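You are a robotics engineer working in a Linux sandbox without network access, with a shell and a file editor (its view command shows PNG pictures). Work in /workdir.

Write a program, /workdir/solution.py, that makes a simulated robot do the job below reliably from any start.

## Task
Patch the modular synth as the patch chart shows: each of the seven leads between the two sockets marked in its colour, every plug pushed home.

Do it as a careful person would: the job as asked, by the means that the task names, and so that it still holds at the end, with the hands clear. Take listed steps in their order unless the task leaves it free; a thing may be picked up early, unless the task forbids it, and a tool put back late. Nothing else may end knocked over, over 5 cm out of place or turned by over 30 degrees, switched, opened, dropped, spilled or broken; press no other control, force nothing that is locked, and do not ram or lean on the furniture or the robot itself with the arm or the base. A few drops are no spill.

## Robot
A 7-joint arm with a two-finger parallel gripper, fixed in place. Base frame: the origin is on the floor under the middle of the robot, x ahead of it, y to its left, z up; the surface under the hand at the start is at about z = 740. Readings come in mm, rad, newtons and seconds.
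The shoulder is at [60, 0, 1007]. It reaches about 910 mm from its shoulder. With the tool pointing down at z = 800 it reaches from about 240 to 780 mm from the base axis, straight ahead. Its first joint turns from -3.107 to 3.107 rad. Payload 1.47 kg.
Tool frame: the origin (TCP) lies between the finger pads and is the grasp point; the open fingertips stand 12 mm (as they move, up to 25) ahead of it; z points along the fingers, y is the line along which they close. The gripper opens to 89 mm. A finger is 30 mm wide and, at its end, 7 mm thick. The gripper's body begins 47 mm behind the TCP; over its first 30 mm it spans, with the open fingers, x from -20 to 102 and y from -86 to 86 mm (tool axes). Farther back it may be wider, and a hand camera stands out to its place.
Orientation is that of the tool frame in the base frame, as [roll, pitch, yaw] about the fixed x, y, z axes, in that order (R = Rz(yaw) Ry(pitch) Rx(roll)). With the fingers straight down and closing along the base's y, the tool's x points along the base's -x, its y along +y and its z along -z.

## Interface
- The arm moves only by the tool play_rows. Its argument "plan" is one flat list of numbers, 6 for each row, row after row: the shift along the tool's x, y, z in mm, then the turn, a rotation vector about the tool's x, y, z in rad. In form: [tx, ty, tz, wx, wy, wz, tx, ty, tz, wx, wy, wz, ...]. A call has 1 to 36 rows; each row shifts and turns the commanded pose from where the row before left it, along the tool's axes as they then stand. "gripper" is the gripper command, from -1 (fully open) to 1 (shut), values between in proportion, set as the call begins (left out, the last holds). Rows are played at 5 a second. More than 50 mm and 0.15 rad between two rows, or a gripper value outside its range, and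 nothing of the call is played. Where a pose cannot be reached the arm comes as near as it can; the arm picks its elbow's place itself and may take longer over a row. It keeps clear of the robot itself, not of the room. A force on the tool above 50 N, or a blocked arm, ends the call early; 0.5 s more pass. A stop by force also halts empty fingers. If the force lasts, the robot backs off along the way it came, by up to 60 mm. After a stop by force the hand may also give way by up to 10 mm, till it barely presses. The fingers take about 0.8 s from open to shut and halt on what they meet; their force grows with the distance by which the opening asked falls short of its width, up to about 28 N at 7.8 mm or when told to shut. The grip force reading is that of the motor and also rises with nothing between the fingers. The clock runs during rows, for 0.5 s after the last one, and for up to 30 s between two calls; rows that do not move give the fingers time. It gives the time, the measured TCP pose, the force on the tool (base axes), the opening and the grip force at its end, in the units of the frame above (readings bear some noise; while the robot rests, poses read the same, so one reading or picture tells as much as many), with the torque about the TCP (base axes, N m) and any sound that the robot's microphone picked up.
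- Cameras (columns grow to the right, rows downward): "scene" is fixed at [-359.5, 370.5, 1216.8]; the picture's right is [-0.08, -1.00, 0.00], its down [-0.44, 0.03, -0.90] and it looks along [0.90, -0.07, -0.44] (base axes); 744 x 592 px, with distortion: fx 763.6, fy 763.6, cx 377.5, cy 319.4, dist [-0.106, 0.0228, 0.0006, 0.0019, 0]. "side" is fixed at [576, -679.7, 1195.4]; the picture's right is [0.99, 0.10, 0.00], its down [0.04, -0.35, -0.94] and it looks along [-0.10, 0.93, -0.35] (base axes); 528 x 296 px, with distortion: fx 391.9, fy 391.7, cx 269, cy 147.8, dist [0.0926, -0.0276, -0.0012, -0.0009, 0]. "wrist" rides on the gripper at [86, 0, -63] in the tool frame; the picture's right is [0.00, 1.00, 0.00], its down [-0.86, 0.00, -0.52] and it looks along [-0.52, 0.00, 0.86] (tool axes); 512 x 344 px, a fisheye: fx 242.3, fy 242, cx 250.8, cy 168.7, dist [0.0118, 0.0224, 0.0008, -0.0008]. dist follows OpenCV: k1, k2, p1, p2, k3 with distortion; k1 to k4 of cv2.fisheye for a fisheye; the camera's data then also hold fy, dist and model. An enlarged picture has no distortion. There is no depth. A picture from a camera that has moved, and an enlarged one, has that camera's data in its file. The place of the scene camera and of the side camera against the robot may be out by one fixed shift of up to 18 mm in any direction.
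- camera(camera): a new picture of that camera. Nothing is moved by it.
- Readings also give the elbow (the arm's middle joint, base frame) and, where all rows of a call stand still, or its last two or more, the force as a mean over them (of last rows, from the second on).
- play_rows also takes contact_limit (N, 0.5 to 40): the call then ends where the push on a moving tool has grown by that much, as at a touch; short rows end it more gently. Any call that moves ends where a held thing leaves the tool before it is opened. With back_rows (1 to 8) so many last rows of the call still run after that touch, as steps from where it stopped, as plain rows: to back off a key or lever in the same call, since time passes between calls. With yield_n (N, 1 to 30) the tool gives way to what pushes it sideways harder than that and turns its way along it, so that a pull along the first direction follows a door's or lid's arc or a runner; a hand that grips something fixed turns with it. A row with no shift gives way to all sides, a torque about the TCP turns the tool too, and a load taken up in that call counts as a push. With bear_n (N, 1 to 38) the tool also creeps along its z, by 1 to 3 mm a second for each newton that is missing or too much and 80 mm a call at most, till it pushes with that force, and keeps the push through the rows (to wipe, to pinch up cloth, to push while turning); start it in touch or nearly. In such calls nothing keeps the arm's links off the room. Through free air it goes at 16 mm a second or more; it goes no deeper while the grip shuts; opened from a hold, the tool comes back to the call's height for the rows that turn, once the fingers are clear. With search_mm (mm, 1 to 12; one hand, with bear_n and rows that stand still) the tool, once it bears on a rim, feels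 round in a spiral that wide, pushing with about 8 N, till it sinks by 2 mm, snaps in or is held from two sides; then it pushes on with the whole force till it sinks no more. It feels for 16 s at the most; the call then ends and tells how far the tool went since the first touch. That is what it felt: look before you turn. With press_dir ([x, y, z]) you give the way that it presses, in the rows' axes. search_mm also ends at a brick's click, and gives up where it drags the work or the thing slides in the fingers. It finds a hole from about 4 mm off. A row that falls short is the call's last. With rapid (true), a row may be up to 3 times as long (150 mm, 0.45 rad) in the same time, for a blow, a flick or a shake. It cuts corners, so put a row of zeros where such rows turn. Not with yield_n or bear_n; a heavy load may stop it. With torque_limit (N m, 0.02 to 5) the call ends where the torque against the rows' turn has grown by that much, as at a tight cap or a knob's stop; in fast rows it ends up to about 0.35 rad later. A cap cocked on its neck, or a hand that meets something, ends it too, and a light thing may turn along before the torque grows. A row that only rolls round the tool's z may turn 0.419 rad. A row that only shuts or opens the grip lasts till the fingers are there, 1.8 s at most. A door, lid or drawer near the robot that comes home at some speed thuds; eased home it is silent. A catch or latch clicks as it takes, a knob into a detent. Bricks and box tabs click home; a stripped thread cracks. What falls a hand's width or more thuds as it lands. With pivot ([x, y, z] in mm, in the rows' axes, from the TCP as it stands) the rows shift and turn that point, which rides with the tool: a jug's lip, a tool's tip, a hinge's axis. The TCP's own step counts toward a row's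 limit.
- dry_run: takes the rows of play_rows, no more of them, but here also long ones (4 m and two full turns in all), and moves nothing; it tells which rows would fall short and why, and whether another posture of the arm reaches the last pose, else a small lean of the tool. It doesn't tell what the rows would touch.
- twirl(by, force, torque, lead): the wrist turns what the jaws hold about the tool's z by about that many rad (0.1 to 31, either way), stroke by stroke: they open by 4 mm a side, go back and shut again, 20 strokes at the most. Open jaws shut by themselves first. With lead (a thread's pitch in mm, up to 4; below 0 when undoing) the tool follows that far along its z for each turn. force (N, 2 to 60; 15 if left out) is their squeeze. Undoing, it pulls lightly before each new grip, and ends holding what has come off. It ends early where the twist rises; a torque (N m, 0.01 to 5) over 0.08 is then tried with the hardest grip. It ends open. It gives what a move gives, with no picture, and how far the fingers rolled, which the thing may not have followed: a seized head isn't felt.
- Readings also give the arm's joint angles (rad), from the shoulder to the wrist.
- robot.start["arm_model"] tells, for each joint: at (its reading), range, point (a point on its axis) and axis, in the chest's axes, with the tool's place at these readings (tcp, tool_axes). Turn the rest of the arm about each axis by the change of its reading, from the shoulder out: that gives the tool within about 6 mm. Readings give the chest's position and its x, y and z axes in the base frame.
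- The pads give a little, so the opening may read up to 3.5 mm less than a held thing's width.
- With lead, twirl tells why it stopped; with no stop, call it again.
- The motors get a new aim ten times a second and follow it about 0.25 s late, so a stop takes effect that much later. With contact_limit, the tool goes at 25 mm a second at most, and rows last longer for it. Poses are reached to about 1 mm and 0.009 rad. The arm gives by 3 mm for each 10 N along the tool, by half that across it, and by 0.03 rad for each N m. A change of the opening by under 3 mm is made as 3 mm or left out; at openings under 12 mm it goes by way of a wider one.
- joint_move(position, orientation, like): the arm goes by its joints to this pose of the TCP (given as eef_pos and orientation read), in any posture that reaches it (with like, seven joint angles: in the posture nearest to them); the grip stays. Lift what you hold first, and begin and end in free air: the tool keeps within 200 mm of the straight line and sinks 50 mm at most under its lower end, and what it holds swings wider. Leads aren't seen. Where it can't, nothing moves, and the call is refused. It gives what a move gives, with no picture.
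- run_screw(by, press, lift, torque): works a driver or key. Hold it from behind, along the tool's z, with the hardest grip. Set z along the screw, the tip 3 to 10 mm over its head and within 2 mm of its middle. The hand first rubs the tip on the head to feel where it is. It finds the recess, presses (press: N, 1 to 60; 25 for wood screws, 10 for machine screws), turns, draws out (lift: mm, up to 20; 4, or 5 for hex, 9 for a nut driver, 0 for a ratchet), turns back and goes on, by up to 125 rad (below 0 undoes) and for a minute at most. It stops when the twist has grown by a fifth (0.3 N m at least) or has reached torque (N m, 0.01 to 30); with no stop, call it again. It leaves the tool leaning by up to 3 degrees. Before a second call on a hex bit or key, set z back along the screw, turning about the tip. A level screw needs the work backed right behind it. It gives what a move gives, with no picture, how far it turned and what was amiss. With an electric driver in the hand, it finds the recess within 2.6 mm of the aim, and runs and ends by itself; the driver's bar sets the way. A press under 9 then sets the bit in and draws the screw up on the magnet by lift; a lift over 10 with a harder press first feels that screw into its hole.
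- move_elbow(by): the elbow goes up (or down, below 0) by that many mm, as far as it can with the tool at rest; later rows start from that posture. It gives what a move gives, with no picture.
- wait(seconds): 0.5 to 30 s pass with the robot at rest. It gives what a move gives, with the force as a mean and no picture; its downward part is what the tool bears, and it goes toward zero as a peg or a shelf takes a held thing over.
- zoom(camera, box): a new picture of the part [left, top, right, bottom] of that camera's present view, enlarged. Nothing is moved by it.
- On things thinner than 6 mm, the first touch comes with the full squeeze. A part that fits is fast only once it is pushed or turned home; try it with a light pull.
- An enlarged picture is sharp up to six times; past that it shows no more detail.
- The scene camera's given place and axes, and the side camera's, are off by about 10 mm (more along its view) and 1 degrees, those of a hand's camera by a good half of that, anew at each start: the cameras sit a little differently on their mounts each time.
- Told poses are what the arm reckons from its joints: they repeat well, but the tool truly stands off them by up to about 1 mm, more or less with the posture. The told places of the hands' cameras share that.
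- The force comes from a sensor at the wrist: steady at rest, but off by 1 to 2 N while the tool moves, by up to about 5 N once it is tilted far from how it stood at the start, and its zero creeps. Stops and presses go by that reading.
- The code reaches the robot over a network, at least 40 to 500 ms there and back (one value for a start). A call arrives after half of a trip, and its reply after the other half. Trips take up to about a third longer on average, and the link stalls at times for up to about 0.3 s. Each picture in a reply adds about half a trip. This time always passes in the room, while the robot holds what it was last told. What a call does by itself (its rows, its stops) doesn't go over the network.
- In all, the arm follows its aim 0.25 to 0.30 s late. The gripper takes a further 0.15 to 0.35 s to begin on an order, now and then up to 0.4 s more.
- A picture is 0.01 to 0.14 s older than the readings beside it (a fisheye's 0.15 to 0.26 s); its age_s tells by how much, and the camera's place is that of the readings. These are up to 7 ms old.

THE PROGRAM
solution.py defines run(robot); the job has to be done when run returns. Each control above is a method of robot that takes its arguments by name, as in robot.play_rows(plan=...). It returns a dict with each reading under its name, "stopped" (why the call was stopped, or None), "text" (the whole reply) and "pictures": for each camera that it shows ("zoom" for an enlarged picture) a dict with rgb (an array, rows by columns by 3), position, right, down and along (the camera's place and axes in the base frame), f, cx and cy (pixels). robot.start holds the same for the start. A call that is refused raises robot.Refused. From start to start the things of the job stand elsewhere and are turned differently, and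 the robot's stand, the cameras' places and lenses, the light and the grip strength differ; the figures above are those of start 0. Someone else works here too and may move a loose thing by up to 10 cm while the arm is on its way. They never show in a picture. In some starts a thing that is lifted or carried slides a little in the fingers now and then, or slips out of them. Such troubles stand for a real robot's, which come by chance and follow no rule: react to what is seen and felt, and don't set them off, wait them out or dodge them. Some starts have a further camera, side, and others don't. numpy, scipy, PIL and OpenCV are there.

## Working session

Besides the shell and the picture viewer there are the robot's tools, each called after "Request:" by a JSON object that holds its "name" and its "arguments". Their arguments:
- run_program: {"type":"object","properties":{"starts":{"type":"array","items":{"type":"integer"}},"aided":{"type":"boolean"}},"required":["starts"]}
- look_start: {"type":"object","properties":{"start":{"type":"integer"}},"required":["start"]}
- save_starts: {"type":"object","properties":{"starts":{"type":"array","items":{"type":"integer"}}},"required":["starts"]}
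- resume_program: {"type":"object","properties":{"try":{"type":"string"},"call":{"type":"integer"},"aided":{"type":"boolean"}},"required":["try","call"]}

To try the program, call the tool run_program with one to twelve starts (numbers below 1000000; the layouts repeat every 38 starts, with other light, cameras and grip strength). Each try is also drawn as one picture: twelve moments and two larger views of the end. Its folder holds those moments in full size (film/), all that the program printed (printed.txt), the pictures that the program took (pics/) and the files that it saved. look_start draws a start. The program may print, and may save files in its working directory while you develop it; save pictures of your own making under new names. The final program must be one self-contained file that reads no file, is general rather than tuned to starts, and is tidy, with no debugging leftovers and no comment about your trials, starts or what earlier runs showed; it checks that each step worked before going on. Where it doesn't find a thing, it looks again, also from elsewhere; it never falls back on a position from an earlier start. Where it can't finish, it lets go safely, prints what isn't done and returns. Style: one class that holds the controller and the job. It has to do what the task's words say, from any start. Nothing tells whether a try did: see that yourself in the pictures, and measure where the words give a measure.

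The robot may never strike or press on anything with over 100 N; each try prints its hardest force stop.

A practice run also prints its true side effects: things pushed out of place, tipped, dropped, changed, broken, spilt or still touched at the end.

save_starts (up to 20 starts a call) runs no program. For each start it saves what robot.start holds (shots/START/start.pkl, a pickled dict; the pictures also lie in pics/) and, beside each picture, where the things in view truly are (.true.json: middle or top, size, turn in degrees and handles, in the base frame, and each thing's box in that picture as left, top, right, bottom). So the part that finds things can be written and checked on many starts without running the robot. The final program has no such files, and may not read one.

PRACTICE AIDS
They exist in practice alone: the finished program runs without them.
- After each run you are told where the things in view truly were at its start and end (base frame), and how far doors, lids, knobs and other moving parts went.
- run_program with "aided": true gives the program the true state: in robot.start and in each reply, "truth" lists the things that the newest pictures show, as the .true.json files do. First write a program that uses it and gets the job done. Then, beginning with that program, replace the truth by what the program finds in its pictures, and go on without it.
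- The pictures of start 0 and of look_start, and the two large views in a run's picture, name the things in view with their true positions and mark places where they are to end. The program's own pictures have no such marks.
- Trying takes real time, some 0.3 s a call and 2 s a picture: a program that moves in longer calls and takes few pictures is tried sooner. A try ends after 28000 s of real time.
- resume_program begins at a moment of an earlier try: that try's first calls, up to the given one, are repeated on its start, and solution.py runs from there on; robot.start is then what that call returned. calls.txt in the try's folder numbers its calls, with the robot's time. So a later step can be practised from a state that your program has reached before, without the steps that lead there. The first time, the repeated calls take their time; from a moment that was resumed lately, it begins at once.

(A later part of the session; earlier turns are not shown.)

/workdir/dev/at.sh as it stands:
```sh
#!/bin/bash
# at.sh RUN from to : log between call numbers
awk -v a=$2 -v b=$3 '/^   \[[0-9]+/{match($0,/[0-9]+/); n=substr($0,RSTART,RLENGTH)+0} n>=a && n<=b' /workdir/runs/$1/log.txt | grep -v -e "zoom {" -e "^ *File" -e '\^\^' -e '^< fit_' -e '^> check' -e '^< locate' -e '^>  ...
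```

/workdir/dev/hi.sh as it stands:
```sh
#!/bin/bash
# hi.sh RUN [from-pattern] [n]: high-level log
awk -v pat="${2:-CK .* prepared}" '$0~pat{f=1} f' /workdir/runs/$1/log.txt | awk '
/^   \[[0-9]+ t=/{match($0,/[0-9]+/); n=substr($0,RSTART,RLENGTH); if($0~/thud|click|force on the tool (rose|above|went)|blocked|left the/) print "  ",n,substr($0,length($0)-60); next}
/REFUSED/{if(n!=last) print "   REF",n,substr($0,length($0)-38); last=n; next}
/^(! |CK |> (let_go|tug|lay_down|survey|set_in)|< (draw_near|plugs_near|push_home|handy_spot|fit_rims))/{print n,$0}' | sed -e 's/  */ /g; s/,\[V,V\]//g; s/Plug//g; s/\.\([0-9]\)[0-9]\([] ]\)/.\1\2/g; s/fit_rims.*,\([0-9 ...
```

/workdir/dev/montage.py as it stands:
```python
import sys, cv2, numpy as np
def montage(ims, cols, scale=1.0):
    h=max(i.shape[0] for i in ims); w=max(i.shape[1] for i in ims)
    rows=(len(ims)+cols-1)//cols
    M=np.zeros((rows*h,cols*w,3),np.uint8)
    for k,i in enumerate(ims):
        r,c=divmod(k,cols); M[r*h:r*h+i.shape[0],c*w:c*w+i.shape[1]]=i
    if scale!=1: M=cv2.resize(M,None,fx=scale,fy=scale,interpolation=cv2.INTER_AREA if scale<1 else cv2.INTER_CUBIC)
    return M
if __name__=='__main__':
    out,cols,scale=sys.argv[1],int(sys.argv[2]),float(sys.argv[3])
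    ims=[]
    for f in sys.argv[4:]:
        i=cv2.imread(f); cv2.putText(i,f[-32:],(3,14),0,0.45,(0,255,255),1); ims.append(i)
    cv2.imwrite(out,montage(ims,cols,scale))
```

Request:
{"name": "run_program", "arguments": {"starts": [1,2,4,5,6,8,12,14]}}

```text
start 1: the program ran to its end; ended at 705 s after 446 calls; force stops 0; side effects: none; picture: runs/038_start1/film.png
truly, at the start (base frame, mm): red patch lead middle [328.0, 577.0, 744.0]; red patch plug middle [381.0, 492.0, 745.0], turned -138.0 degrees; red patch plug middle [408.0, 523.0, 745.0], turned -50.0 degrees; yellow patch lead middle [671.0, -27.0, 742.0]; yellow patch plug middle [603.0, 46.0, 745.0], turned -148.0 degrees; yellow patch plug middle [641.0, 68.0, 745.0], turned -147.0 degrees; purple patch lead middle [867.0, 93.0, 742.0]; purple patch plug middle [790.0, 156.0, 745.0], turned -140.0 degrees; purple patch plug middle [825.0, 183.0, 745.0], turned -139.0 degrees; blue patch lead middle [307.0, 375.0, 742.0]; blue patch plug middle [372.0, 300.0, 745.0], turned -124.0 degrees; blue patch plug middle [398.0, 335.0, 745.0], turned -124.0 degrees; green patch lead middle [374.0, 606.0, 744.0]; green patch plug middle [451.0, 551.0, 745.0], turned -109.0 degrees; green patch plug middle [476.0, 585.0, 745.0], turned -131.0 degrees; orange patch lead middle [794.0, 31.0, 742.0]
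truly, at the end (base frame, mm): red patch lead middle [554.0, 450.0, 874.0]; red patch plug middle [508.0, 428.0, 803.0], turned -144.0 degrees; red patch plug middle [532.0, 403.0, 803.0], turned -136.0 degrees; yellow patch lead middle [567.0, 403.0, 866.0]; yellow patch plug middle [581.0, 353.0, 803.0], turned 44.0 degrees; yellow patch plug middle [480.0, 401.0, 803.0], turned 2.0 degrees; purple patch lead middle [559.0, 409.0, 883.0]; purple patch plug middle [606.0, 328.0, 803.0], turned 76.0 degrees; purple patch plug middle [483.0, 453.0, 803.0], turned 43.0 degrees; blue patch lead middle [307.0, 375.0, 742.0]; blue patch plug middle [372.0, 300.0, 745.0], turned -124.0 degrees; blue patch plug middle [398.0, 335.0, 745.0], turned -127.0 degrees; green patch lead middle [350.0, 522.0, 745.0]; green patch plug middle [445.0, 543.0, 746.0], turned 113.0 degrees; green patch plug middle [440.0, 557.0, 745.0], turned -81.0 degrees; orange patch lead middle [794.0, 31.0, 743.0]
purple [1, 1] 248; red lead: the plug did not stay in its socket
red [1, 1] 467; yellow [1, 1] 611; green lead: the green plug is not where it was
green lead: the fingers did not close on the green plug's barrel
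green lead: the fingers did not close on the green plug's barrel
green [0, 0] 704;

start 2: the program ran to its end; ended at 444 s after 359 calls; force stops 0; side effects: none; picture: runs/038_start2/film.png
truly, at the start (base frame, mm): red patch lead middle [503.0, 220.0, 742.0]; red patch plug middle [466.0, 127.0, 745.0], turned 174.0 degrees; red patch plug middle [510.0, 121.0, 745.0], turned 174.0 degrees; yellow patch lead middle [351.0, -404.0, 742.0]; yellow patch plug middle [281.0, -333.0, 745.0], turned -146.0 degrees; yellow patch plug middle [319.0, -310.0, 745.0], turned -145.0 degrees; purple patch lead middle [605.0, -468.0, 742.0]; purple patch plug middle [563.0, -378.0, 745.0], turned -165.0 degrees; purple patch plug middle [606.0, -369.0, 745.0], turned -164.0 degrees; blue patch lead middle [319.0, 95.0, 742.0]; blue patch plug middle [320.0, -4.0, 745.0], turned -164.0 degrees; blue patch plug middle [362.0, 5.0, 745.0], turned -165.0 degrees; green patch lead middle [615.0, 213.0, 742.0]; green patch plug middle [577.0, 121.0, 745.0], turned 174.0 degrees; green patch plug middle [620.0, 114.0, 745.0], turned 174.0 degrees; orange patch lead middle [456.0, -494.0, 742.0]
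truly, at the end (base frame, mm): red patch lead middle [503.0, 220.0, 742.0]; red patch plug middle [466.0, 127.0, 745.0], turned 174.0 degrees; red patch plug middle [510.0, 121.0, 745.0], turned 174.0 degrees; yellow patch lead middle [351.0, -404.0, 742.0]; yellow patch plug middle [281.0, -333.0, 745.0], turned -146.0 degrees; yellow patch plug middle [319.0, -310.0, 745.0], turned -145.0 degrees; purple patch lead middle [500.0, -49.0, 836.0]; purple patch plug middle [489.0, -157.0, 803.0], turned 67.0 degrees; purple patch plug middle [439.0, 60.0, 761.0], turned -75.0 degrees; blue patch lead middle [319.0, 95.0, 742.0]; blue patch plug middle [318.0, -5.0, 745.0], turned -169.0 degrees; blue patch plug middle [362.0, 5.0, 745.0], turned -165.0 degrees; green patch lead middle [615.0, 213.0, 742.0]; green patch plug middle [577.0, 121.0, 745.0], turned 174.0 degrees; green patch plug middle [620.0, 114.0, 745.0], turned 174.0 degrees; orange patch lead middle [456.0, -494.0, 742.0]
purple lead: stopped in row 3: the arm was blocked (forearm on something outside); the commanded pose is now the measured one
purple lead: the plug did not stay in its socket
purple lead: the plug did not stay in its socket
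purple [0, 1] 444;

start 4: the program ran to its end; ended at 974 s after 757 calls; force stops 0; side effects: none; picture: runs/038_start4/film.png
truly, at the start (base frame, mm): red patch lead middle [287.0, 536.0, 744.0]; red patch plug middle [320.0, 442.0, 746.0], turned -146.0 degrees; red patch plug middle [358.0, 466.0, 745.0], turned 32.0 degrees; yellow patch lead middle [549.0, -33.0, 742.0]; yellow patch plug middle [493.0, 49.0, 745.0], turned -156.0 degrees; yellow patch plug middle [534.0, 65.0, 745.0], turned -155.0 degrees; purple patch lead middle [813.0, 36.0, 742.0]; purple patch plug middle [721.0, 76.0, 745.0], turned -124.0 degrees; purple patch plug middle [747.0, 111.0, 745.0], turned -123.0 degrees; blue patch lead middle [298.0, 239.0, 742.0]; blue patch plug middle [368.0, 169.0, 745.0], turned -119.0 degrees; blue patch plug middle [392.0, 206.0, 745.0], turned -120.0 degrees; green patch lead middle [415.0, 639.0, 742.0]; green patch plug middle [403.0, 540.0, 745.0], turned -171.0 degrees; green patch plug middle [447.0, 545.0, 745.0], turned -171.0 degrees; orange patch lead middle [731.0, -46.0, 742.0]
truly, at the end (base frame, mm): red patch lead middle [493.0, 338.0, 878.0]; red patch plug middle [447.0, 320.0, 803.0], turned -125.0 degrees; red patch plug middle [472.0, 296.0, 803.0], turned -134.0 degrees; yellow patch lead middle [494.0, 307.0, 876.0]; yellow patch plug middle [523.0, 248.0, 803.0], turned 59.0 degrees; yellow patch plug middle [420.0, 292.0, 803.0], turned 35.0 degrees; purple patch lead middle [503.0, 305.0, 881.0]; purple patch plug middle [548.0, 224.0, 803.0], turned 70.0 degrees; purple patch plug middle [421.0, 344.0, 803.0], turned 9.0 degrees; blue patch lead middle [501.0, 253.0, 890.0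]; blue patch plug middle [445.0, 268.0, 803.0], turned -165.0 degrees; blue patch plug middle [522.0, 196.0, 803.0], turned -113.0 degrees; green patch lead middle [564.0, 217.0, 891.0]; green patch plug middle [496.0, 220.0, 803.0], turned -161.0 degrees; green patch plug middle [599.0, 176.0, 803.0], turned -110.0 degrees; orange patch lead middle [570.0, 182.0, 895.0]
purple [1, 1] 171; red [1, 1] 303; yellow [1, 1] 430; green [1, 1] 565; blue [1, 1] 694; orange [1, 1] 828; white [1, 1] 974;

start 5: the program ran to its end; ended at 980 s after 645 calls; force stops 0; side effects: none; picture: runs/038_start5/film.png
truly, at the start (base frame, mm): red patch lead middle [517.0, 242.0, 742.0]; red patch plug middle [484.0, 148.0, 745.0], turned 177.0 degrees; red patch plug middle [528.0, 143.0, 745.0], turned 176.0 degrees; yellow patch lead middle [297.0, -313.0, 742.0]; yellow patch plug middle [313.0, -214.0, 745.0], turned 160.0 degrees; yellow patch plug middle [354.0, -231.0, 745.0], turned 161.0 degrees; purple patch lead middle [523.0, -513.0, 744.0]; purple patch plug middle [538.0, -415.0, 745.0], turned -111.0 degrees; purple patch plug middle [572.0, -429.0, 745.0], turned 163.0 degrees; blue patch lead middle [367.0, 52.0, 742.0]; blue patch plug middle [351.0, -33.0, 745.0], turned 167.0 degrees; blue patch plug middle [393.0, -46.0, 745.0], turned 160.0 degrees; green patch lead middle [592.0, 229.0, 742.0]; green patch plug middle [598.0, 130.0, 745.0], turned -161.0 degrees; green patch plug middle [640.0, 142.0, 745.0], turned -161.0 degrees; orange patch lead middle [478.0, -487.0, 743.0]
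truly, at the end (base frame, mm): red patch lead middle [493.0, 1.0, 842.0]; red patch plug middle [489.0, -29.0, 803.0], turned -142.0 degrees; red patch plug middle [490.0, -64.0, 804.0], turned -20.0 degrees; yellow patch lead middle [506.0, -72.0, 884.0]; yellow patch plug middle [491.0, -134.0, 804.0], turned 13.0 degrees; yellow patch plug middle [450.0, -29.0, 803.0], turned -29.0 degrees; purple patch lead middle [528.0, -82.0, 870.0]; purple patch plug middle [491.0, -169.0, 803.0], turned 22.0 degrees; purple patch plug middle [489.0, 6.0, 803.0], turned -66.0 degrees; blue patch lead middle [418.0, -128.0, 856.0]; blue patch plug middle [452.0, -169.0, 803.0], turned -149.0 degrees; blue patch plug middle [451.0, -64.0, 803.0], turned -60.0 degrees; green patch lead middle [509.0, -162.0, 873.0]; green patch plug middle [452.0, -134.0, 803.0], turned -132.0 degrees; green patch plug middle [492.0, -239.0, 803.0], turned -93.0 degrees; orange patch lead middle [428.0, -153.0, 841.0]
purple [1, 1] 207; red [1, 1] 364; yellow [1, 1] 515; green [1, 1] 668; blue [1, 1] 823; orange lead: the orange plug is not where it was
orange lead: the fingers did not close on the orange plug's barrel
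orange lead: the fingers did not close on the orange plug's barrel
orange [0, 1] 979;

start 6: the program ran to its end; ended at 35 s after 16 calls; force stops 0; side effects: none; picture: runs/038_start6/film.png
truly, at the start (base frame, mm): red patch lead middle [249.0, 567.0, 742.0]; red patch plug middle [310.0, 489.0, 745.0], turned -127.0 degrees; red patch plug middle [338.0, 523.0, 745.0], turned -127.0 degrees; yellow patch lead middle [603.0, -13.0, 742.0]; yellow patch plug middle [519.0, 40.0, 745.0], turned -133.0 degrees; yellow patch plug middle [550.0, 71.0, 745.0], turned -132.0 degrees; purple patch lead middle [851.0, 142.0, 742.0]; purple patch plug middle [752.0, 150.0, 745.0], turned -105.0 degrees; purple patch plug middle [765.0, 193.0, 745.0], turned -104.0 degrees; blue patch lead middle [263.0, 274.0, 742.0]; blue patch plug middle [324.0, 196.0, 745.0], turned -127.0 degrees; blue patch plug middle [352.0, 230.0, 745.0], turned -127.0 degrees; green patch lead middle [341.0, 654.0, 742.0]; green patch plug middle [413.0, 584.0, 745.0], turned -118.0 degrees; green patch plug middle [436.0, 622.0, 745.0], turned -118.0 degrees; orange patch lead middle [698.0, 23.0, 742.0]
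truly, at the end (base frame, mm): red patch lead middle [249.0, 567.0, 742.0]; red patch plug middle [310.0, 489.0, 745.0], turned -127.0 degrees; red patch plug middle [338.0, 523.0, 745.0], turned -127.0 degrees; yellow patch lead middle [603.0, -13.0, 742.0]; yellow patch plug middle [519.0, 40.0, 745.0], turned -133.0 degrees; yellow patch plug middle [550.0, 71.0, 745.0], turned -132.0 degrees; purple patch lead middle [851.0, 142.0, 742.0]; purple patch plug middle [752.0, 150.0, 745.0], turned -105.0 degrees; purple patch plug middle [765.0, 193.0, 745.0], turned -104.0 degrees; blue patch lead middle [263.0, 274.0, 742.0]; blue patch plug middle [324.0, 196.0, 745.0], turned -127.0 degrees; blue patch plug middle [352.0, 230.0, 745.0], turned -127.0 degrees; green patch lead middle [341.0, 654.0, 742.0]; green patch plug middle [413.0, 584.0, 745.0], turned -118.0 degrees; green patch plug middle [436.0, 622.0, 745.0], turned -118.0 degrees; orange patch lead middle [698.0, 23.0, 742.0]
Failed('the chart could not be read')

start 8: the program ran to its end; ended at 1168 s after 950 calls; force stops 0; side effects: none; picture: runs/038_start8/film.png
truly, at the start (base frame, mm): red patch lead middle [515.0, 183.0, 742.0]; red patch plug middle [482.0, 90.0, 745.0], turned 175.0 degrees; red patch plug middle [525.0, 85.0, 745.0], turned 175.0 degrees; yellow patch lead middle [317.0, -362.0, 742.0]; yellow patch plug middle [270.0, -274.0, 745.0], turned -162.0 degrees; yellow patch plug middle [313.0, -262.0, 745.0], turned -161.0 degrees; purple patch lead middle [511.0, -578.0, 743.0]; purple patch plug middle [521.0, -479.0, 745.0], turned -109.0 degrees; purple patch plug middle [563.0, -492.0, 745.0], turned -180.0 degrees; blue patch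 lead middle [374.0, 20.0, 742.0]; blue patch plug middle [319.0, -62.0, 745.0], turned 161.0 degrees; blue patch plug middle [360.0, -78.0, 745.0], turned 160.0 degrees; green patch lead middle [592.0, 182.0, 742.0]; green patch plug middle [593.0, 83.0, 745.0], turned -163.0 degrees; green patch plug middle [636.0, 93.0, 745.0], turned -163.0 degrees; orange patch lead middle [530.0, -508.0, 743.0]
truly, at the end (base frame, mm): red patch lead middle [543.0, -88.0, 860.0]; red patch plug middle [491.0, -58.0, 803.0], turned 161.0 degrees; red patch plug middle [492.0, -93.0, 803.0], turned -150.0 degrees; yellow patch lead middle [521.0, -97.0, 862.0]; yellow patch plug middle [492.0, -163.0, 803.0], turned 12.0 degrees; yellow patch plug middle [452.0, -59.0, 803.0], turned 40.0 degrees; purple patch lead middle [525.0, -110.0, 876.0]; purple patch plug middle [493.0, -198.0, 804.0], turned 21.0 degrees; purple patch plug middle [491.0, -24.0, 803.0], turned -61.0 degrees; blue patch lead middle [474.0, -142.0, 893.0]; blue patch plug middle [453.0, -94.0, 803.0], turned -152.0 degrees; blue patch plug middle [453.0, -199.0, 803.0], turned -159.0 degrees; green patch lead middle [496.0, -217.0, 892.0]; green patch plug middle [453.0, -164.0, 803.0], turned 133.0 degrees; green patch plug middle [493.0, -268.0, 803.0], turned -139.0 degrees; orange patch lead middle [499.0, -239.0, 870.0]
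purple [1, 1] 176; red lead: the red plug did not find its socket
red [1, 1] 470; yellow [1, 1] 609; green [1, 1] 766; blue [1, 1] 899; orange [1, 1] 1036; white [1, 1] 1168;

start 12: the program ran to its end; ended at 346 s after 307 calls; force stops 0; side effects: none; picture: runs/038_start12/film.png
truly, at the start (base frame, mm): red patch lead middle [404.0, 240.0, 742.0]; red patch plug middle [413.0, 141.0, 745.0], turned -159.0 degrees; red patch plug middle [455.0, 154.0, 745.0], turned -160.0 degrees; yellow patch lead middle [244.0, -307.0, 742.0]; yellow patch plug middle [266.0, -209.0, 745.0], turned 157.0 degrees; yellow patch plug middle [306.0, -228.0, 745.0], turned 158.0 degrees; purple patch lead middle [503.0, -485.0, 742.0]; purple patch plug middle [475.0, -390.0, 745.0], turned -174.0 degrees; purple patch plug middle [518.0, -386.0, 745.0], turned -173.0 degrees; blue patch lead middle [231.0, 91.0, 742.0]; blue patch plug middle [243.0, -8.0, 745.0], turned -158.0 degrees; blue patch plug middle [285.0, 7.0, 745.0], turned -158.0 degrees; green patch lead middle [512.0, 201.0, 742.0]; green patch plug middle [490.0, 103.0, 745.0], turned -177.0 degrees; green patch plug middle [534.0, 103.0, 745.0], turned -177.0 degrees; orange patch lead middle [407.0, -493.0, 742.0]
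truly, at the end (base frame, mm): red patch lead middle [404.0, 240.0, 742.0]; red patch plug middle [413.0, 141.0, 745.0], turned -159.0 degrees; red patch plug middle [455.0, 154.0, 745.0], turned -160.0 degrees; yellow patch lead middle [244.0, -307.0, 742.0]; yellow patch plug middle [266.0, -209.0, 745.0], turned 157.0 degrees; yellow patch plug middle [306.0, -228.0, 745.0], turned 158.0 degrees; purple patch lead middle [362.0, -88.0, 797.0]; purple patch plug middle [429.0, -168.0, 803.0], turned 38.0 degrees; purple patch plug middle [291.0, 35.0, 746.0], turned -168.0 degrees; blue patch lead middle [231.0, 90.0, 742.0]; blue patch plug middle [243.0, -8.0, 745.0], turned -161.0 degrees; blue patch plug middle [282.0, 5.0, 745.0], turned -162.0 degrees; green patch lead middle [512.0, 201.0, 742.0]; green patch plug middle [490.0, 103.0, 745.0], turned -177.0 degrees; green patch plug middle [534.0, 103.0, 745.0], turned -177.0 degrees; orange patch lead middle [407.0, -493.0, 742.0]
purple lead: stopped in row 2: the arm was blocked (arm near the robot's body); the commanded pose is now the measured one
purple lead: the fingers met something beside the purple plug
purple lead: the fingers met something beside the purple plug
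purple [0, 1] 346;

start 14: the program ran to its end; ended at 1251 s after 1050 calls; force stops 0; side effects: none; picture: runs/038_start14/film.png
truly, at the start (base frame, mm): red patch lead middle [472.0, 167.0, 744.0]; red patch plug middle [429.0, 73.0, 745.0], turned 162.0 degrees; red patch plug middle [472.0, 72.0, 745.0], turned 165.0 degrees; yellow patch lead middle [236.0, -392.0, 742.0]; yellow patch plug middle [212.0, -295.0, 745.0], turned -176.0 degrees; yellow patch plug middle [256.0, -294.0, 745.0], turned -176.0 degrees; purple patch lead middle [562.0, -542.0, 742.0]; purple patch plug middle [500.0, -464.0, 745.0], turned -152.0 degrees; purple patch plug middle [539.0, -445.0, 745.0], turned -151.0 degrees; blue patch lead middle [255.0, -28.0, 742.0]; blue patch plug middle [224.0, -122.0, 745.0], turned 178.0 degrees; blue patch plug middle [268.0, -126.0, 745.0], turned 177.0 degrees; green patch lead middle [521.0, 163.0, 744.0]; green patch plug middle [516.0, 70.0, 745.0], turned -77.0 degrees; green patch plug middle [547.0, 63.0, 745.0], turned 79.0 degrees; orange patch lead middle [386.0, -579.0, 742.0]
truly, at the end (base frame, mm): red patch lead middle [510.0, -71.0, 850.0]; red patch plug middle [460.0, -61.0, 803.0], turned -164.0 degrees; red patch plug middle [456.0, -96.0, 803.0], turned -102.0 degrees; yellow patch lead middle [444.0, -90.0, 833.0]; yellow patch plug middle [447.0, -166.0, 803.0], turned 16.0 degrees; yellow patch plug middle [421.0, -57.0, 803.0], turned -91.0 degrees; purple patch lead middle [487.0, -116.0, 876.0]; purple patch plug middle [443.0, -200.0, 803.0], turned 23.0 degrees; purple patch plug middle [465.0, -27.0, 803.0], turned -64.0 degrees; blue patch lead middle [426.0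, -138.0, 894.0]; blue patch plug middle [417.0, -91.0, 805.0], turned -133.0 degrees; blue patch plug middle [404.0, -196.0, 803.0], turned -140.0 degrees; green patch lead middle [459.0, -208.0, 882.0]; green patch plug middle [409.0, -161.0, 803.0], turned -180.0 degrees; green patch plug middle [434.0, -270.0, 803.0], turned -166.0 degrees; orange patch lead middle [444.0, -241.0, 876.0]
purple [1, 1] 184; red [1, 1] 323; yellow lead: the plug did not stay in its socket
yellow lead: the yellow plug did not find its socket
yellow [1, 1] 696; green [1, 1] 831; blue [1, 1] 965; orange [1, 1] 1112; white [1, 1] 1251;
```

```bash
cd /workdir; echo ---6; cat runs/038_start6/log.txt | cut -c1-220 | head -50; ls runs/038_start6/pics
```

```text
---6
> find_synth
   [1 t=6.9] joint_move 0  p=[497.6, 209.4, 1035.2] F=[0.2, 0.2, 0.0] w=88.8 q=[0.9, 0.0, -0.4, 1.8, -0.1, 1.3, 0.4]   
   [2 t=9.4] joint_move 0  p=[521.1, 289.7, 1051.9] F=[-0.4, 0.0, -0.4] w=88.8 q=[0.5, 0.2, -0.0, 1.5, 0.1, 1.4, 1.8]   
   [3 t=10.4] play_rows 1  p=[521.0, 289.4, 1051.7] F=[0.1, 0.1, 0.2] w=88.8 q=[0.5, 0.2, -0.0, 1.5, 0.1, 1.4, 1.8]   
   [4] zoom {'camera': 'wrist', 'box': [102, 6, 400, 215]}
> sight_synth V 60
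< sight_synth True
> read_patch
   [5 t=12.8] joint_move 0  p=[538.9, 216.5, 1073.6] F=[0.5, 0.0, 0.1] w=88.8 q=[0.4, -0.2, -0.1, 2.2, 0.7, 0.8, 1.9]   
   [6 t=13.8] play_rows 1  p=[538.7, 216.9, 1073.5] F=[0.7, 0.0, 0.4] w=88.8 q=[0.4, -0.2, -0.1, 2.2, 0.7, 0.8, 1.9]   
   [7] zoom {'camera': 'wrist', 'box': [94, 32, 409, 253]}
   [8 t=16.8] joint_move 0  p=[508.4, 279.4, 1066.3] F=[0.5, -0.1, 0.4] w=88.8 q=[0.7, -0.3, -0.1, 2.3, 0.5, 0.4, 2.5]   
   [9 t=17.8] play_rows 1  p=[508.6, 279.2, 1065.9] F=[0.5, -0.2, 0.3] w=88.8 q=[0.7, -0.3, -0.1, 2.3, 0.5, 0.4, 2.5]   
   [10] zoom {'camera': 'wrist', 'box': [88, 27, 415, 256]}
   [11 t=25.5] joint_move 0  p=[469.7, 359.4, 1057.5] F=[0.7, 0.0, 0.2] w=88.8 q=[0.9, -0.2, -0.2, 2.3, -0.5, 0.4, -2.5]   
   [12 t=26.6] play_rows 1  p=[469.6, 359.4, 1057.4] F=[0.8, 0.0, -0.1] w=88.8 q=[0.9, -0.2, -0.2, 2.3, -0.5, 0.4, -2.5]   
   [13] zoom {'camera': 'wrist', 'box': [82, 23, 422, 261]}
   [14 t=33.4] joint_move 0  p=[614.7, 244.4, 1057.2] F=[0.6, 0.2, 0.3] w=88.8 q=[0.2, 0.2, 0.1, 1.8, 0.8, 0.9, 1.7]   
   [15 t=34.4] play_rows 1  p=[614.7, 244.6, 1057.3] F=[0.7, 0.0, 0.4] w=88.8 q=[0.2, 0.2, 0.1, 1.8, 0.8, 0.9, 1.7]   
   [16] zoom {'camera': 'wrist', 'box': [80, 23, 420, 261]}
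! read_patch Failed: the chart could not be read
Traceback (most recent call last):
  File "solution.py", line 1913, in run
    j.prepare(); checkpoint('prepared')
    ~~~~~~~~~^^
  File "solution.py", line 1784, in prepare
    self.patch = self.read_patch()
                 ~~~~~~~~~~~~~~~^^
  File "solution.py", line 1888, in g
    try: r=f(*a,**k)
           ~^^^^^^^^
  File "solution.py", line 1315, in read_patch
    raise Failed("the chart could not be read")
<run_path>.Failed: the chart could not be read

000_scene.json
000_scene.png
000_side.json
000_side.png
000_wrist.json
000_wrist.png
005_zoom.json
005_zoom.png
009_zoom.json
009_zoom.png
012_zoom.json
012_zoom.png
017_zoom.json
017_zoom.png
021_zoom.json
021_zoom.png
```

```bash
cd /workdir; echo ---2; dev/hi.sh 038_start2 'CK .* prepared' 70; echo ---12;  dev/hi.sh 038_start12 'CK .* prepared' 70
```

```text
---2
 CK 34 prepared
39 < plugs_near [[([ 604.0 -357.1 745.8],[-0.2 0.9 0.0])],[([ 560.9 -366.6 745.7],[-0.2 0.9 0.0])]]
41 < draw_near [([ 560.9 -366.6 745.7],[-0.2 0.9 0.0]),Grip(75,-1,28,0)]
   rims 1.2
 REF 62 ng [-1. -0.1 -0. 2.8 -1.3 -0.6 -0.2]
66 > set_in purple [1,5] 0.40
   rims 1.8 1.9 1.7 1.6 1.6 1.5 1.6
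 108 row 7: the arm was blocked (forearm on something outside); 
   rims 1.5
 111 row 3: the arm was blocked (forearm on something outside); 
111 ! set_in Failed: stopped in row 3: the arm was blocked (forearm on something outside); the commanded pose is now the measured one
111 ! plug_in Failed: stopped in row 3: the arm was blocked (forearm on something outside); the commanded pose is now the measured one
111 > let_go purple
111 > lay_down purple
111 < handy_spot ([ 369.7 -165.2 745.5],[0.1 0.9 0. ])
124 < plugs_near [[([ 360.6 -154. 745.4],[ 0.4 0.9 -0.0])],[([ 375.4 -105.1 745.7],[-0.3 0.9 0.0])]]
126 < draw_near [([ 360.6 -154. 745.4],[ 0.4 0.9 -0.0]),Grip(75,-1,28,0)]
   rims 1.0
 REF 146 ng [-1. -0.1 -0. 2.8 -1.3 -0.6 -0.2]
150 > set_in purple [1,5] 0.40
   rims 1.8 1.8 1.7 1.8 1.7
176 < push_home True
189 < plugs_near [[([326.8 -32.0 744.8],[-0.9 0.2 -0.3])]]
191 < draw_near [([326.8 -32.0 744.8],[-0.9 0.2 -0.3]),Grip(75,-1,28,-15)]
   rims 1.0
 REF 203 ng [ 0.6 -0.4 -0.1 3.1 1. -0.4 0.3]
 REF 204 ng [ 0.6 -0.4 -0.1 3.1 1. -0.4 0.3]
 REF 205 ng [ 0.6 -0.4 -0.1 3.1 1. -0.4 0.3]
 REF 206 ng [ 1. 0.5 -0.1 2.9 1.4 -1.2 0.3]
 REF 207 ng [ 0.8 -0.2 -0.1 3. 1.1 -0.6 0.3]
 REF 208 ng [ 0.9 0. -0. 3. 1.2 -0.9 0.3]
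 REF 209 ng [ 0.9 0. -0. 3. 1.2 -0.9 0.3]
 REF 210 ng [ 1. 0.5 -0.1 2.9 1.4 -1.2 0.3]
 REF 211 ng [ 1. 0.2 -0.1 2.9 1.3 -1.1 0.3]
 REF 212 ng [ 1. 0.5 -0.1 2.9 1.4 -1.2 0.3]
 REF 213 ng [ 1. 0.5 -0.1 2.9 1.4 -1.2 0.3]
 REF 214 ng [ 1.1 0.6 -0.1 2.8 1.4 -1.3 0.3]
218 > set_in purple [1,0] -0.47
   rims 1.5 1.6 1.5
236 ! push_home Failed: the plug did not stay in its socket
236 ! plug_in Failed: the plug did not stay in its socket
236 > let_go purple
247 < plugs_near [[([446.6 66.4 753.6 ],[-0.2 0.4 -0.8])]]
249 < draw_near [([446.6 66.4 753.6 ],[-0.2 0.4 -0.8]),Grip(60,1,15,15)]
257 > lay_down purple
257 < handy_spot ([342. -26.5 745.5],[-0.1 0.9 0. ])
269 < plugs_near [[([336.1 -28.9 748.3],[-0.7 0.5 -0.3])]]
271 < draw_near [([336.1 -28.9 748.3],[-0.7 0.5 -0.3]),Grip(75,-1,28,15)]
   rims 1.2
 REF 283 ng [ 0.6 -0.4 -0.1 3.1 1. -0.4 0.3]
 REF 284 ng [ 0.6 -0.4 -0.1 3.1 1. -0.4 0.3]
 REF 285 ng [ 0.6 -0.4 -0.1 3.1 1. -0.4 0.3]
 REF 286 ng [ 1.1 0.5 -0.1 2.9 1.4 -1.2 0.3]
 REF 287 ng [ 0.8 -0.2 -0.1 3. 1.1 -0.7 0.3]
 REF 288 ng [ 0.9 0.1 -0.1 3. 1.2 -0.9 0.3]
 REF 289 ng [ 0.9 0.1 -0.1 3. 1.2 -0.9 0.3]
 REF 290 ng [ 1.1 0.5 -0.1 2.9 1.4 -1.2 0.3]
 REF 291 ng [ 1. 0.3 -0.1 2.9 1.3 -1.1 0.3]
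 REF 292 ng [ 1.1 0.5 -0.1 2.9 1.4 -1.2 0.3]
 REF 293 ng [ 1.1 0.5 -0.1 2.9 1.4 -1.2 0.3]
 REF 294 ng [ 1.1 0.6 -0.1 2.8 1.4 -1.3 0.3]
298 > set_in purple [1,0] -0.47
   rims 1.4 1.4 1.4
316 ! push_home Failed: the plug did not stay in its socket
316 ! plug_in Failed: the plug did not stay in its socket
316 > let_go purple
318 CK 319 purple
---12
 CK 37 prepared
42 < plugs_near [[([ 473.7 -377.5 745.2],[-0.0 1. -0. ])],[([ 517.9 -374.3 745.1],[-0.0 1. -0. ])]]
45 < draw_near [([ 473.7 -377.5 745.2],[-0.0 1. -0. ]),Grip(75,-1,28,0)]
   rims 1.0
 REF 59 ng [-1.3 -1.1 0.5 2.3 0.2 1.9 -1.6]
 REF 60 ng [-1.3 -0.9 0.5 2.2 0.1 1.8 -1.1]
 REF 61 ng [-1.3 -1.1 0.5 2.3 0.2 1.9 -1.6]
 REF 62 ng [-1.3 -1.1 0.5 2.3 0.2 1.9 -1.6]
 REF 64 ng [-1.3 -1.2 0.6 2.4 0.3 1.9 -1.6]
 REF 65 ng [-1.3 -1.2 0.5 2.3 0.3 1.9 -1.6]
 REF 66 ng [-1.3 -1.2 0.5 2.3 0.3 1.9 -1.6]
 REF 67 ng [-1.3 -1.2 0.5 2.3 0.3 1.9 -1.6]
 REF 68 ng [-1.3 -1.2 0.5 2.3 0.3 1.9 -1.6]
 REF 69 ng [-1.3 -1.2 0.5 2.3 0.3 1.9 -1.6]
 REF 70 ng [-1.3 -1.2 0.5 2.3 0.3 1.9 -1.6]
 REF 71 ng [-1.3 -1.2 0.5 2.3 0.3 1.9 -1.6]
 REF 72 ng [-1.3 -1.2 0.6 2.4 0.3 1.9 -1.6]
 REF 73 ng [-1.3 -1.2 0.6 2.3 0.3 1.9 -1.6]
 REF 74 ng [-1.3 -1.2 0.6 2.3 0.3 1.9 -1.6]
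 REF 75 ng [-1.3 -1.2 0.6 2.3 0.3 1.9 -1.6]
 REF 76 ng [-1.3 -1.2 0.6 2.4 0.3 1.9 -1.6]
 REF 77 ng [-1.3 -1.2 0.6 2.4 0.3 1.9 -1.6]
 REF 78 ng [-1.3 -1.2 0.6 2.4 0.3 1.9 -1.6]
 REF 79 ng [-1.3 -1.2 0.6 2.4 0.3 1.9 -1.6]
88 > set_in purple [1,5] 0.64
   rims 1.8 1.8 1.6
106 < push_home True
116 < plugs_near [[([305.4 -47.3 744.9],[-0.8 0.2 -0.4])]]
119 < draw_near [([305.4 -47.3 744.9],[-0.8 0.2 -0.4]),Grip(75,-1,28,35)]
   rims 0.8
 REF 131 ng [ 0.5 -0.4 -0.1 3.1 1. -0.3 0.3]
 REF 132 ng [ 0.5 -0.4 -0.1 3.1 1. -0.3 0.3]
 REF 133 ng [ 0.5 -0.4 -0.1 3.1 1. -0.3 0.3]
 REF 134 ng [ 0.9 0.4 -0. 2.9 1.4 -1.2 0.3]
 REF 135 ng [ 0.7 -0.2 -0. 3. 1.2 -0.6 0.3]
 REF 136 ng [ 0.8 0. -0. 3. 1.3 -0.9 0.3]
 REF 137 ng [ 0.8 0. -0. 3. 1.3 -0.9 0.3]
 REF 138 ng [ 0.9 0.4 -0. 2.9 1.4 -1.2 0.3]
 REF 139 ng [ 0.9 0.2 -0. 2.9 1.4 -1.1 0.3]
 REF 140 ng [ 0.9 0.4 -0. 2.9 1.4 -1.2 0.3]
 REF 141 ng [ 0.9 0.4 -0. 2.9 1.4 -1.2 0.3]
 REF 142 ng [ 1. 0.5 -0. 2.8 1.4 -1.3 0.2]
146 > set_in purple [1,0] -0.58
   rims 1.7 1.6 1.4 1.4
 172 row 4: the arm was blocked; the commanded pose is now the m 
   rims 1.4 1.2
 181 row 1: the arm was blocked (arm near the robot's body); the 
 186 row 5: the arm was blocked; the commanded pose is now the m 
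   rims 1.2
 190 row 2: the arm was blocked (arm near the robot's body); the 
190 ! set_in Failed: stopped in row 2: the arm was blocked (arm near the robot's body); the commanded pose is now the measured one
190 ! plug_in Failed: stopped in row 2: the arm was blocked (arm near the robot's body); the commanded pose is now the measured one
190 > let_go purple
190 > lay_down purple
190 < handy_spot ([297.5 -22.4 745.7],[-0.7 0.6 0. ])
191 ! lay_down Failed: there is no clear way
 195 s blocked (arm near the robot's body); the commanded pose is 
201 < plugs_near [[([435.9 22.3 798.3],[-0.6 0.8 -0.0])]]
201 > tug purple [457.7 -6.2 798.8]
226 < plugs_near [[([288.9 46.9 745.3],[-0.1 0.9 -0.0])]]
228 < draw_near [([288.9 46.9 745.3],[-0.1 0.9 -0.0]),Grip(75,-1,28,8)]
233 ! grasp Failed: the fingers met something beside the purple plug
233 ! take Failed: the fingers met something beside the purple plug
233 ! plug_in Failed: the fingers met something beside the purple plug
233 > let_go purple
241 < plugs_near [[([289.4 46.4 745.2],[-0.1 0.9 -0.0])]]
243 < draw_near [([289.4 46.4 745.2],[-0.1 0.9 -0.0]),Grip(68,-1,28,8)]
248 ! grasp Failed: the fingers met something beside the purple plug
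248 ! take Failed: the fingers met something beside the purple plug
248 ! plug_in Failed: the fingers met something beside the purple plug
```

```bash
cd /workdir; python3 dev/montage.py dev/out/m.png 2 0.8 runs/038_start6/pics/009_zoom.png runs/038_start6/pics/012_zoom.png runs/038_start6/pics/017_zoom.png runs/038_start6/pics/021_zoom.png; Q=1 dev/at.sh 038_start2 58 112
```

```text
 [58] wait 0 {'seconds': 1} p=[283.5 -75.0 1081.6] F=[-0.3 -0.1 -0.2] w=10.0 q=[-0.1 -0.6 -0.0 2.2 -0.2 1.8 -0.6] 
 [59] jm p=[357.0 -102.9 1048.2] F=[-0.5 0.2 -0.2] w=10.0 q=[-0.2 -0.4 0.0 2.2 -0.2 1.6 -0.6] 
 [60] jm p=[410.2 -122.4 978.2] F=[0.2 0.4 0.6] w=10.0 q=[-0.2 -0.2 -0.0 2.2 -0.2 1.4 -0.6] 
 [61] jm p=[384.3 -201.0 901.2] F=[-0.2 0.0 -0.1] w=10.0 q=[-0.3 -0.1 -0.1 2.3 -0.2 1.1 -0.7] 
 [62] jm p=[394.7 -195.8 891.6] F=[0.0 -0.2 0.1] w=10.0 q=[-0.6 -0.4 0.1 2.8 -0.8 0.4 -0.4] 
 [63] joint_move REFUSED it found no way there; nothing [-1. -0.1 -0. 2.8 -1.3 -0.6 -0.2]
 [63] jm p=[398.1 -194.7 888.8] F=[0.0 -0.2 0.4] w=10.0 q=[-0.8 -0.3 0.0 2.9 -1.0 -0.1 -0.4] 
 [64] jm p=[401.7 -193.6 885.3] F=[-0.1 -0.5 -0.1] w=10.0 q=[-1.0 -0.1 -0.0 2.8 -1.3 -0.6 -0.2] 
 [65] jm p=[412.0 -189.2 875.3] F=[0.0 -0.2 0.1] w=10.0 q=[-1.2 0.7 0.0 2.4 -1.6 -1.3 0.0] 
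 [66] r 4 p=[466.2 -165.1 849.7] F=[-0.3 -0.2 0.1] w=10.0 q=[-1.1 0.8 0.1 2.4 -1.4 -1.2 -0.0] 
< bring [[1,5],0.40]
> set_in purple [1,5] 0.40
< check_held True held Plug([-13.25 0.7 27.39],[-0.96 -0. 0.26])
 [68] r 3 p=[466.4 -165.3 837.4] F=[-0.2 -0.1 0.4] w=10.0 q=[-1.1 0.8 0.1 2.4 -1.4 -1.2 -0.1] 
> find_socket [1,5]
< find_socket [ 488.59 -156.46 793.03]
< check_held True held Plug([-13.28 0.7 27.55],[-0.96 -0. 0.26])
 [71] r 3 p=[466.7 -166.6 828.6] F=[-0.2 -0.1 0.3] w=10.0 q=[-1.1 0.8 0.1 2.4 -1.4 -1.2 -0.1] 
 [72] r 3 p=[465.8 -166.4 828.9] F=[-0.2 -0.2 0.2] w=10.0 q=[-1.1 0.8 0.1 2.4 -1.4 -1.2 -0.1] 
 [73] r 3 p=[466.7 -165.8 828.8] F=[-0.2 -0.4 0.3] w=10.0 q=[-1.1 0.8 0.1 2.4 -1.4 -1.2 -0.1] 
 [74] r 8 {lim: 3.0} p=[466.6 -166.3 823.3] F=[0.2 -0.4 -0.2] w=10.0 q=[-1.1 0.8 0.1 2.3 -1.4 -1.2 -0.1] STOP7
 [75] r 9 {lim: 8} p=[466.6 -166.1 821.7] F=[-0.1 -0.4 -0.5] w=10.0 q=[-1.1 0.9 0.1 2.3 -1.4 -1.2 -0.1] STOP7
< check_held True held Plug([-13.13 0.72 27.28],[-0.97 -0. 0.26])
 [77] r 1 p=[467.3 -165.0 827.1] F=[-0.1 -0.5 0.4] w=10.0 q=[-1.1 0.8 0.1 2.4 -1.4 -1.2 -0.1] 
 [78] r 3 p=[467.9 -165.8 825.7] F=[-0.1 -0.3 0.3] w=10.0 q=[-1.1 0.8 0.1 2.4 -1.4 -1.2 -0.1] 
 [79] r 3 p=[467.5 -165.5 825.9] F=[-0.3 -0.1 0.2] w=10.0 q=[-1.1 0.8 0.1 2.4 -1.4 -1.2 -0.1] 
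 [80] r 8 {lim: 3.0} p=[467.2 -165.7 825.1] F=[-0.2 -0.4 0.4] w=10.0 q=[-1.1 0.9 0.1 2.4 -1.4 -1.2 -0.1] STOP4
 [81] r 14 {lim: 8} p=[466.9 -165.9 820.4] F=[0.1 -0.1 -2.7] w=10.0 q=[-1.1 0.9 0.1 2.4 -1.4 -1.2 -0.1] STOP9
< check_held True held Plug([-11.14 0.77 25.28],[-0.97 -0.01 0.25])
 [83] r 1 p=[467.6 -165.1 827.2] F=[0.0 0.0 -0.4] w=10.0 q=[-1.1 0.8 0.1 2.4 -1.4 -1.2 -0.1] 
 [84] r 3 p=[467.7 -166.0 825.0] F=[-1.3 0.1 3.0] w=10.0 q=[-1.1 0.8 0.1 2.4 -1.4 -1.2 -0.1] 
 [85] r 3 p=[467.5 -166.0 824.9] F=[-2.0 -1.0 4.1] w=10.0 q=[-1.1 0.9 0.1 2.3 -1.4 -1.2 -0.1] 
 [86] r 3 p=[468.0 -165.7 824.8] F=[-3.6 -1.7 6.5] w=10.0 q=[-1.1 0.9 0.1 2.4 -1.4 -1.2 -0.1] 
 [87] r 8 {lim: 3.0} p=[468.8 -164.4 824.4] F=[-0.6 -0.8 0.5] w=10.0 q=[-1.1 0.9 0.1 2.4 -1.4 -1.2 -0.1] STOP4
 [88] r 14 {lim: 8} p=[468.8 -164.9 822.3] F=[-0.3 -0.4 0.6] w=10.0 q=[-1.1 0.9 0.1 2.3 -1.4 -1.2 -0.1] STOP6
< check_held True held Plug([-10.38 0.72 23.4 ],[-0.98 -0. 0.2 ])
 [90] r 1 p=[469.5 -163.8 827.2] F=[-0.5 -0.2 0.0] w=10.0 q=[-1.1 0.8 0.1 2.4 -1.4 -1.2 -0.1] 
 [91] r 3 p=[468.0 -166.2 825.8] F=[-0.3 -0.5 0.2] w=10.0 q=[-1.1 0.9 0.1 2.3 -1.4 -1.3 -0.1] 
 [92] r 3 p=[468.9 -164.9 824.6] F=[-0.1 -0.3 0.2] w=10.0 q=[-1.1 0.9 0.1 2.3 -1.4 -1.3 -0.1] 
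 [93] r 3 p=[467.4 -165.3 826.2] F=[-0.1 -0.2 0.4] w=10.0 q=[-1.1 0.9 0.1 2.3 -1.4 -1.3 -0.1] 
 [94] r 8 {lim: 3.0} p=[467.5 -165.6 822.4] F=[-0.4 -0.1 -0.4] w=10.0 q=[-1.1 0.9 0.1 2.3 -1.4 -1.3 -0.1] STOP5
 [95] r 11 {lim: 8} p=[467.6 -165.3 818.9] F=[-0.1 -0.2 -3.1] w=10.0 q=[-1.1 0.9 0.1 2.3 -1.4 -1.3 -0.1] STOP8
< check_held True held Plug([-12.07 0.67 24.36],[-0.98 -0.01 0.19])
 [97] r 1 p=[468.4 -164.2 825.5] F=[-0.5 -0.2 -0.2] w=10.0 q=[-1.1 0.9 0.1 2.3 -1.4 -1.3 -0.1] 
 [98] r 3 p=[468.2 -165.4 823.3] F=[-2.5 0.1 3.2] w=10.0 q=[-1.1 0.9 0.1 2.3 -1.4 -1.3 -0.1] 
 [99] r 3 p=[468.3 -165.4 823.4] F=[-3.9 -0.1 4.0] w=10.0 q=[-1.1 0.9 0.1 2.3 -1.4 -1.3 -0.1] 
 [100] r 3 p=[468.6 -164.6 823.6] F=[-5.6 -0.5 6.9] w=10.0 q=[-1.1 0.9 0.1 2.3 -1.4 -1.3 -0.1] 
 [101] r 8 {lim: 3.0} p=[469.3 -164.9 823.5] F=[-3.4 -0.6 1.8] w=10.0 q=[-1.1 0.9 0.1 2.3 -1.4 -1.3 -0.1] STOP3
 [102] r 15 {lim: 8} p=[469.7 -164.2 823.3] F=[-1.7 -0.5 1.8] w=10.0 q=[-1.1 0.9 0.1 2.3 -1.4 -1.3 -0.1] STOP5
< check_held True held Plug([-10.45 0.82 22.2 ],[-0.99 -0.01 0.15])
 [104] r 1 p=[471.1 -163.4 828.2] F=[-0.5 -0.1 0.1] w=10.0 q=[-1.1 0.9 0.1 2.3 -1.4 -1.3 -0.1] 
 [105] r 3 p=[466.7 -166.1 826.6] F=[-0.1 -0.4 0.2] w=10.0 q=[-1.1 0.9 0.1 2.3 -1.4 -1.3 -0.1] 
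 [106] r 3 p=[467.2 -165.3 826.6] F=[-0.3 -0.2 0.3] w=10.0 q=[-1.1 0.9 0.1 2.3 -1.4 -1.3 -0.1] 
 [107] r 8 {lim: 3.0} p=[467.9 -165.5 820.9] F=[0.0 -0.5 0.9] w=10.0 q=[-1.1 1.0 0.1 2.3 -1.4 -1.3 -0.1] STOP8
 [108] r 9 {lim: 8} p=[467.8 -165.5 820.9] F=[-2.3 1.1 1.0] w=10.0 q=[-1.1 1.0 0.1 2.3 -1.4 -1.3 -0.1] STOP7
< check_held True held Plug([-13.67 0.56 24.54],[-0.99 -0.01 0.12])
 [110] r 1 p=[468.8 -166.4 824.8] F=[-0.1 -0.1 0.1] w=10.5 q=[-1.1 1.0 0.1 2.3 -1.4 -1.3 -0.1] 
 [111] r 3 p=[466.6 -166.0 839.9] F=[-0.3 -0.3 0.0] w=10.5 q=[-1.2 0.9 0.1 2.3 -1.4 -1.3 -0.1] STOP3
! set_in Failed: STOP3
! plug_in Failed: STOP3
> let_go purple
> lay_down purple
> handy_spot purple
< handy_spot Plug([ 369.72 -165.25 745.53],[0.17 0.98 0. ])
 [112] jm p=[420.4 -176.1 863.5] F=[0.0 0.1 0.2] w=10.5 q=[-1.0 -0.1 0.2 2.9 -0.8 -0.5 0.3] 
```

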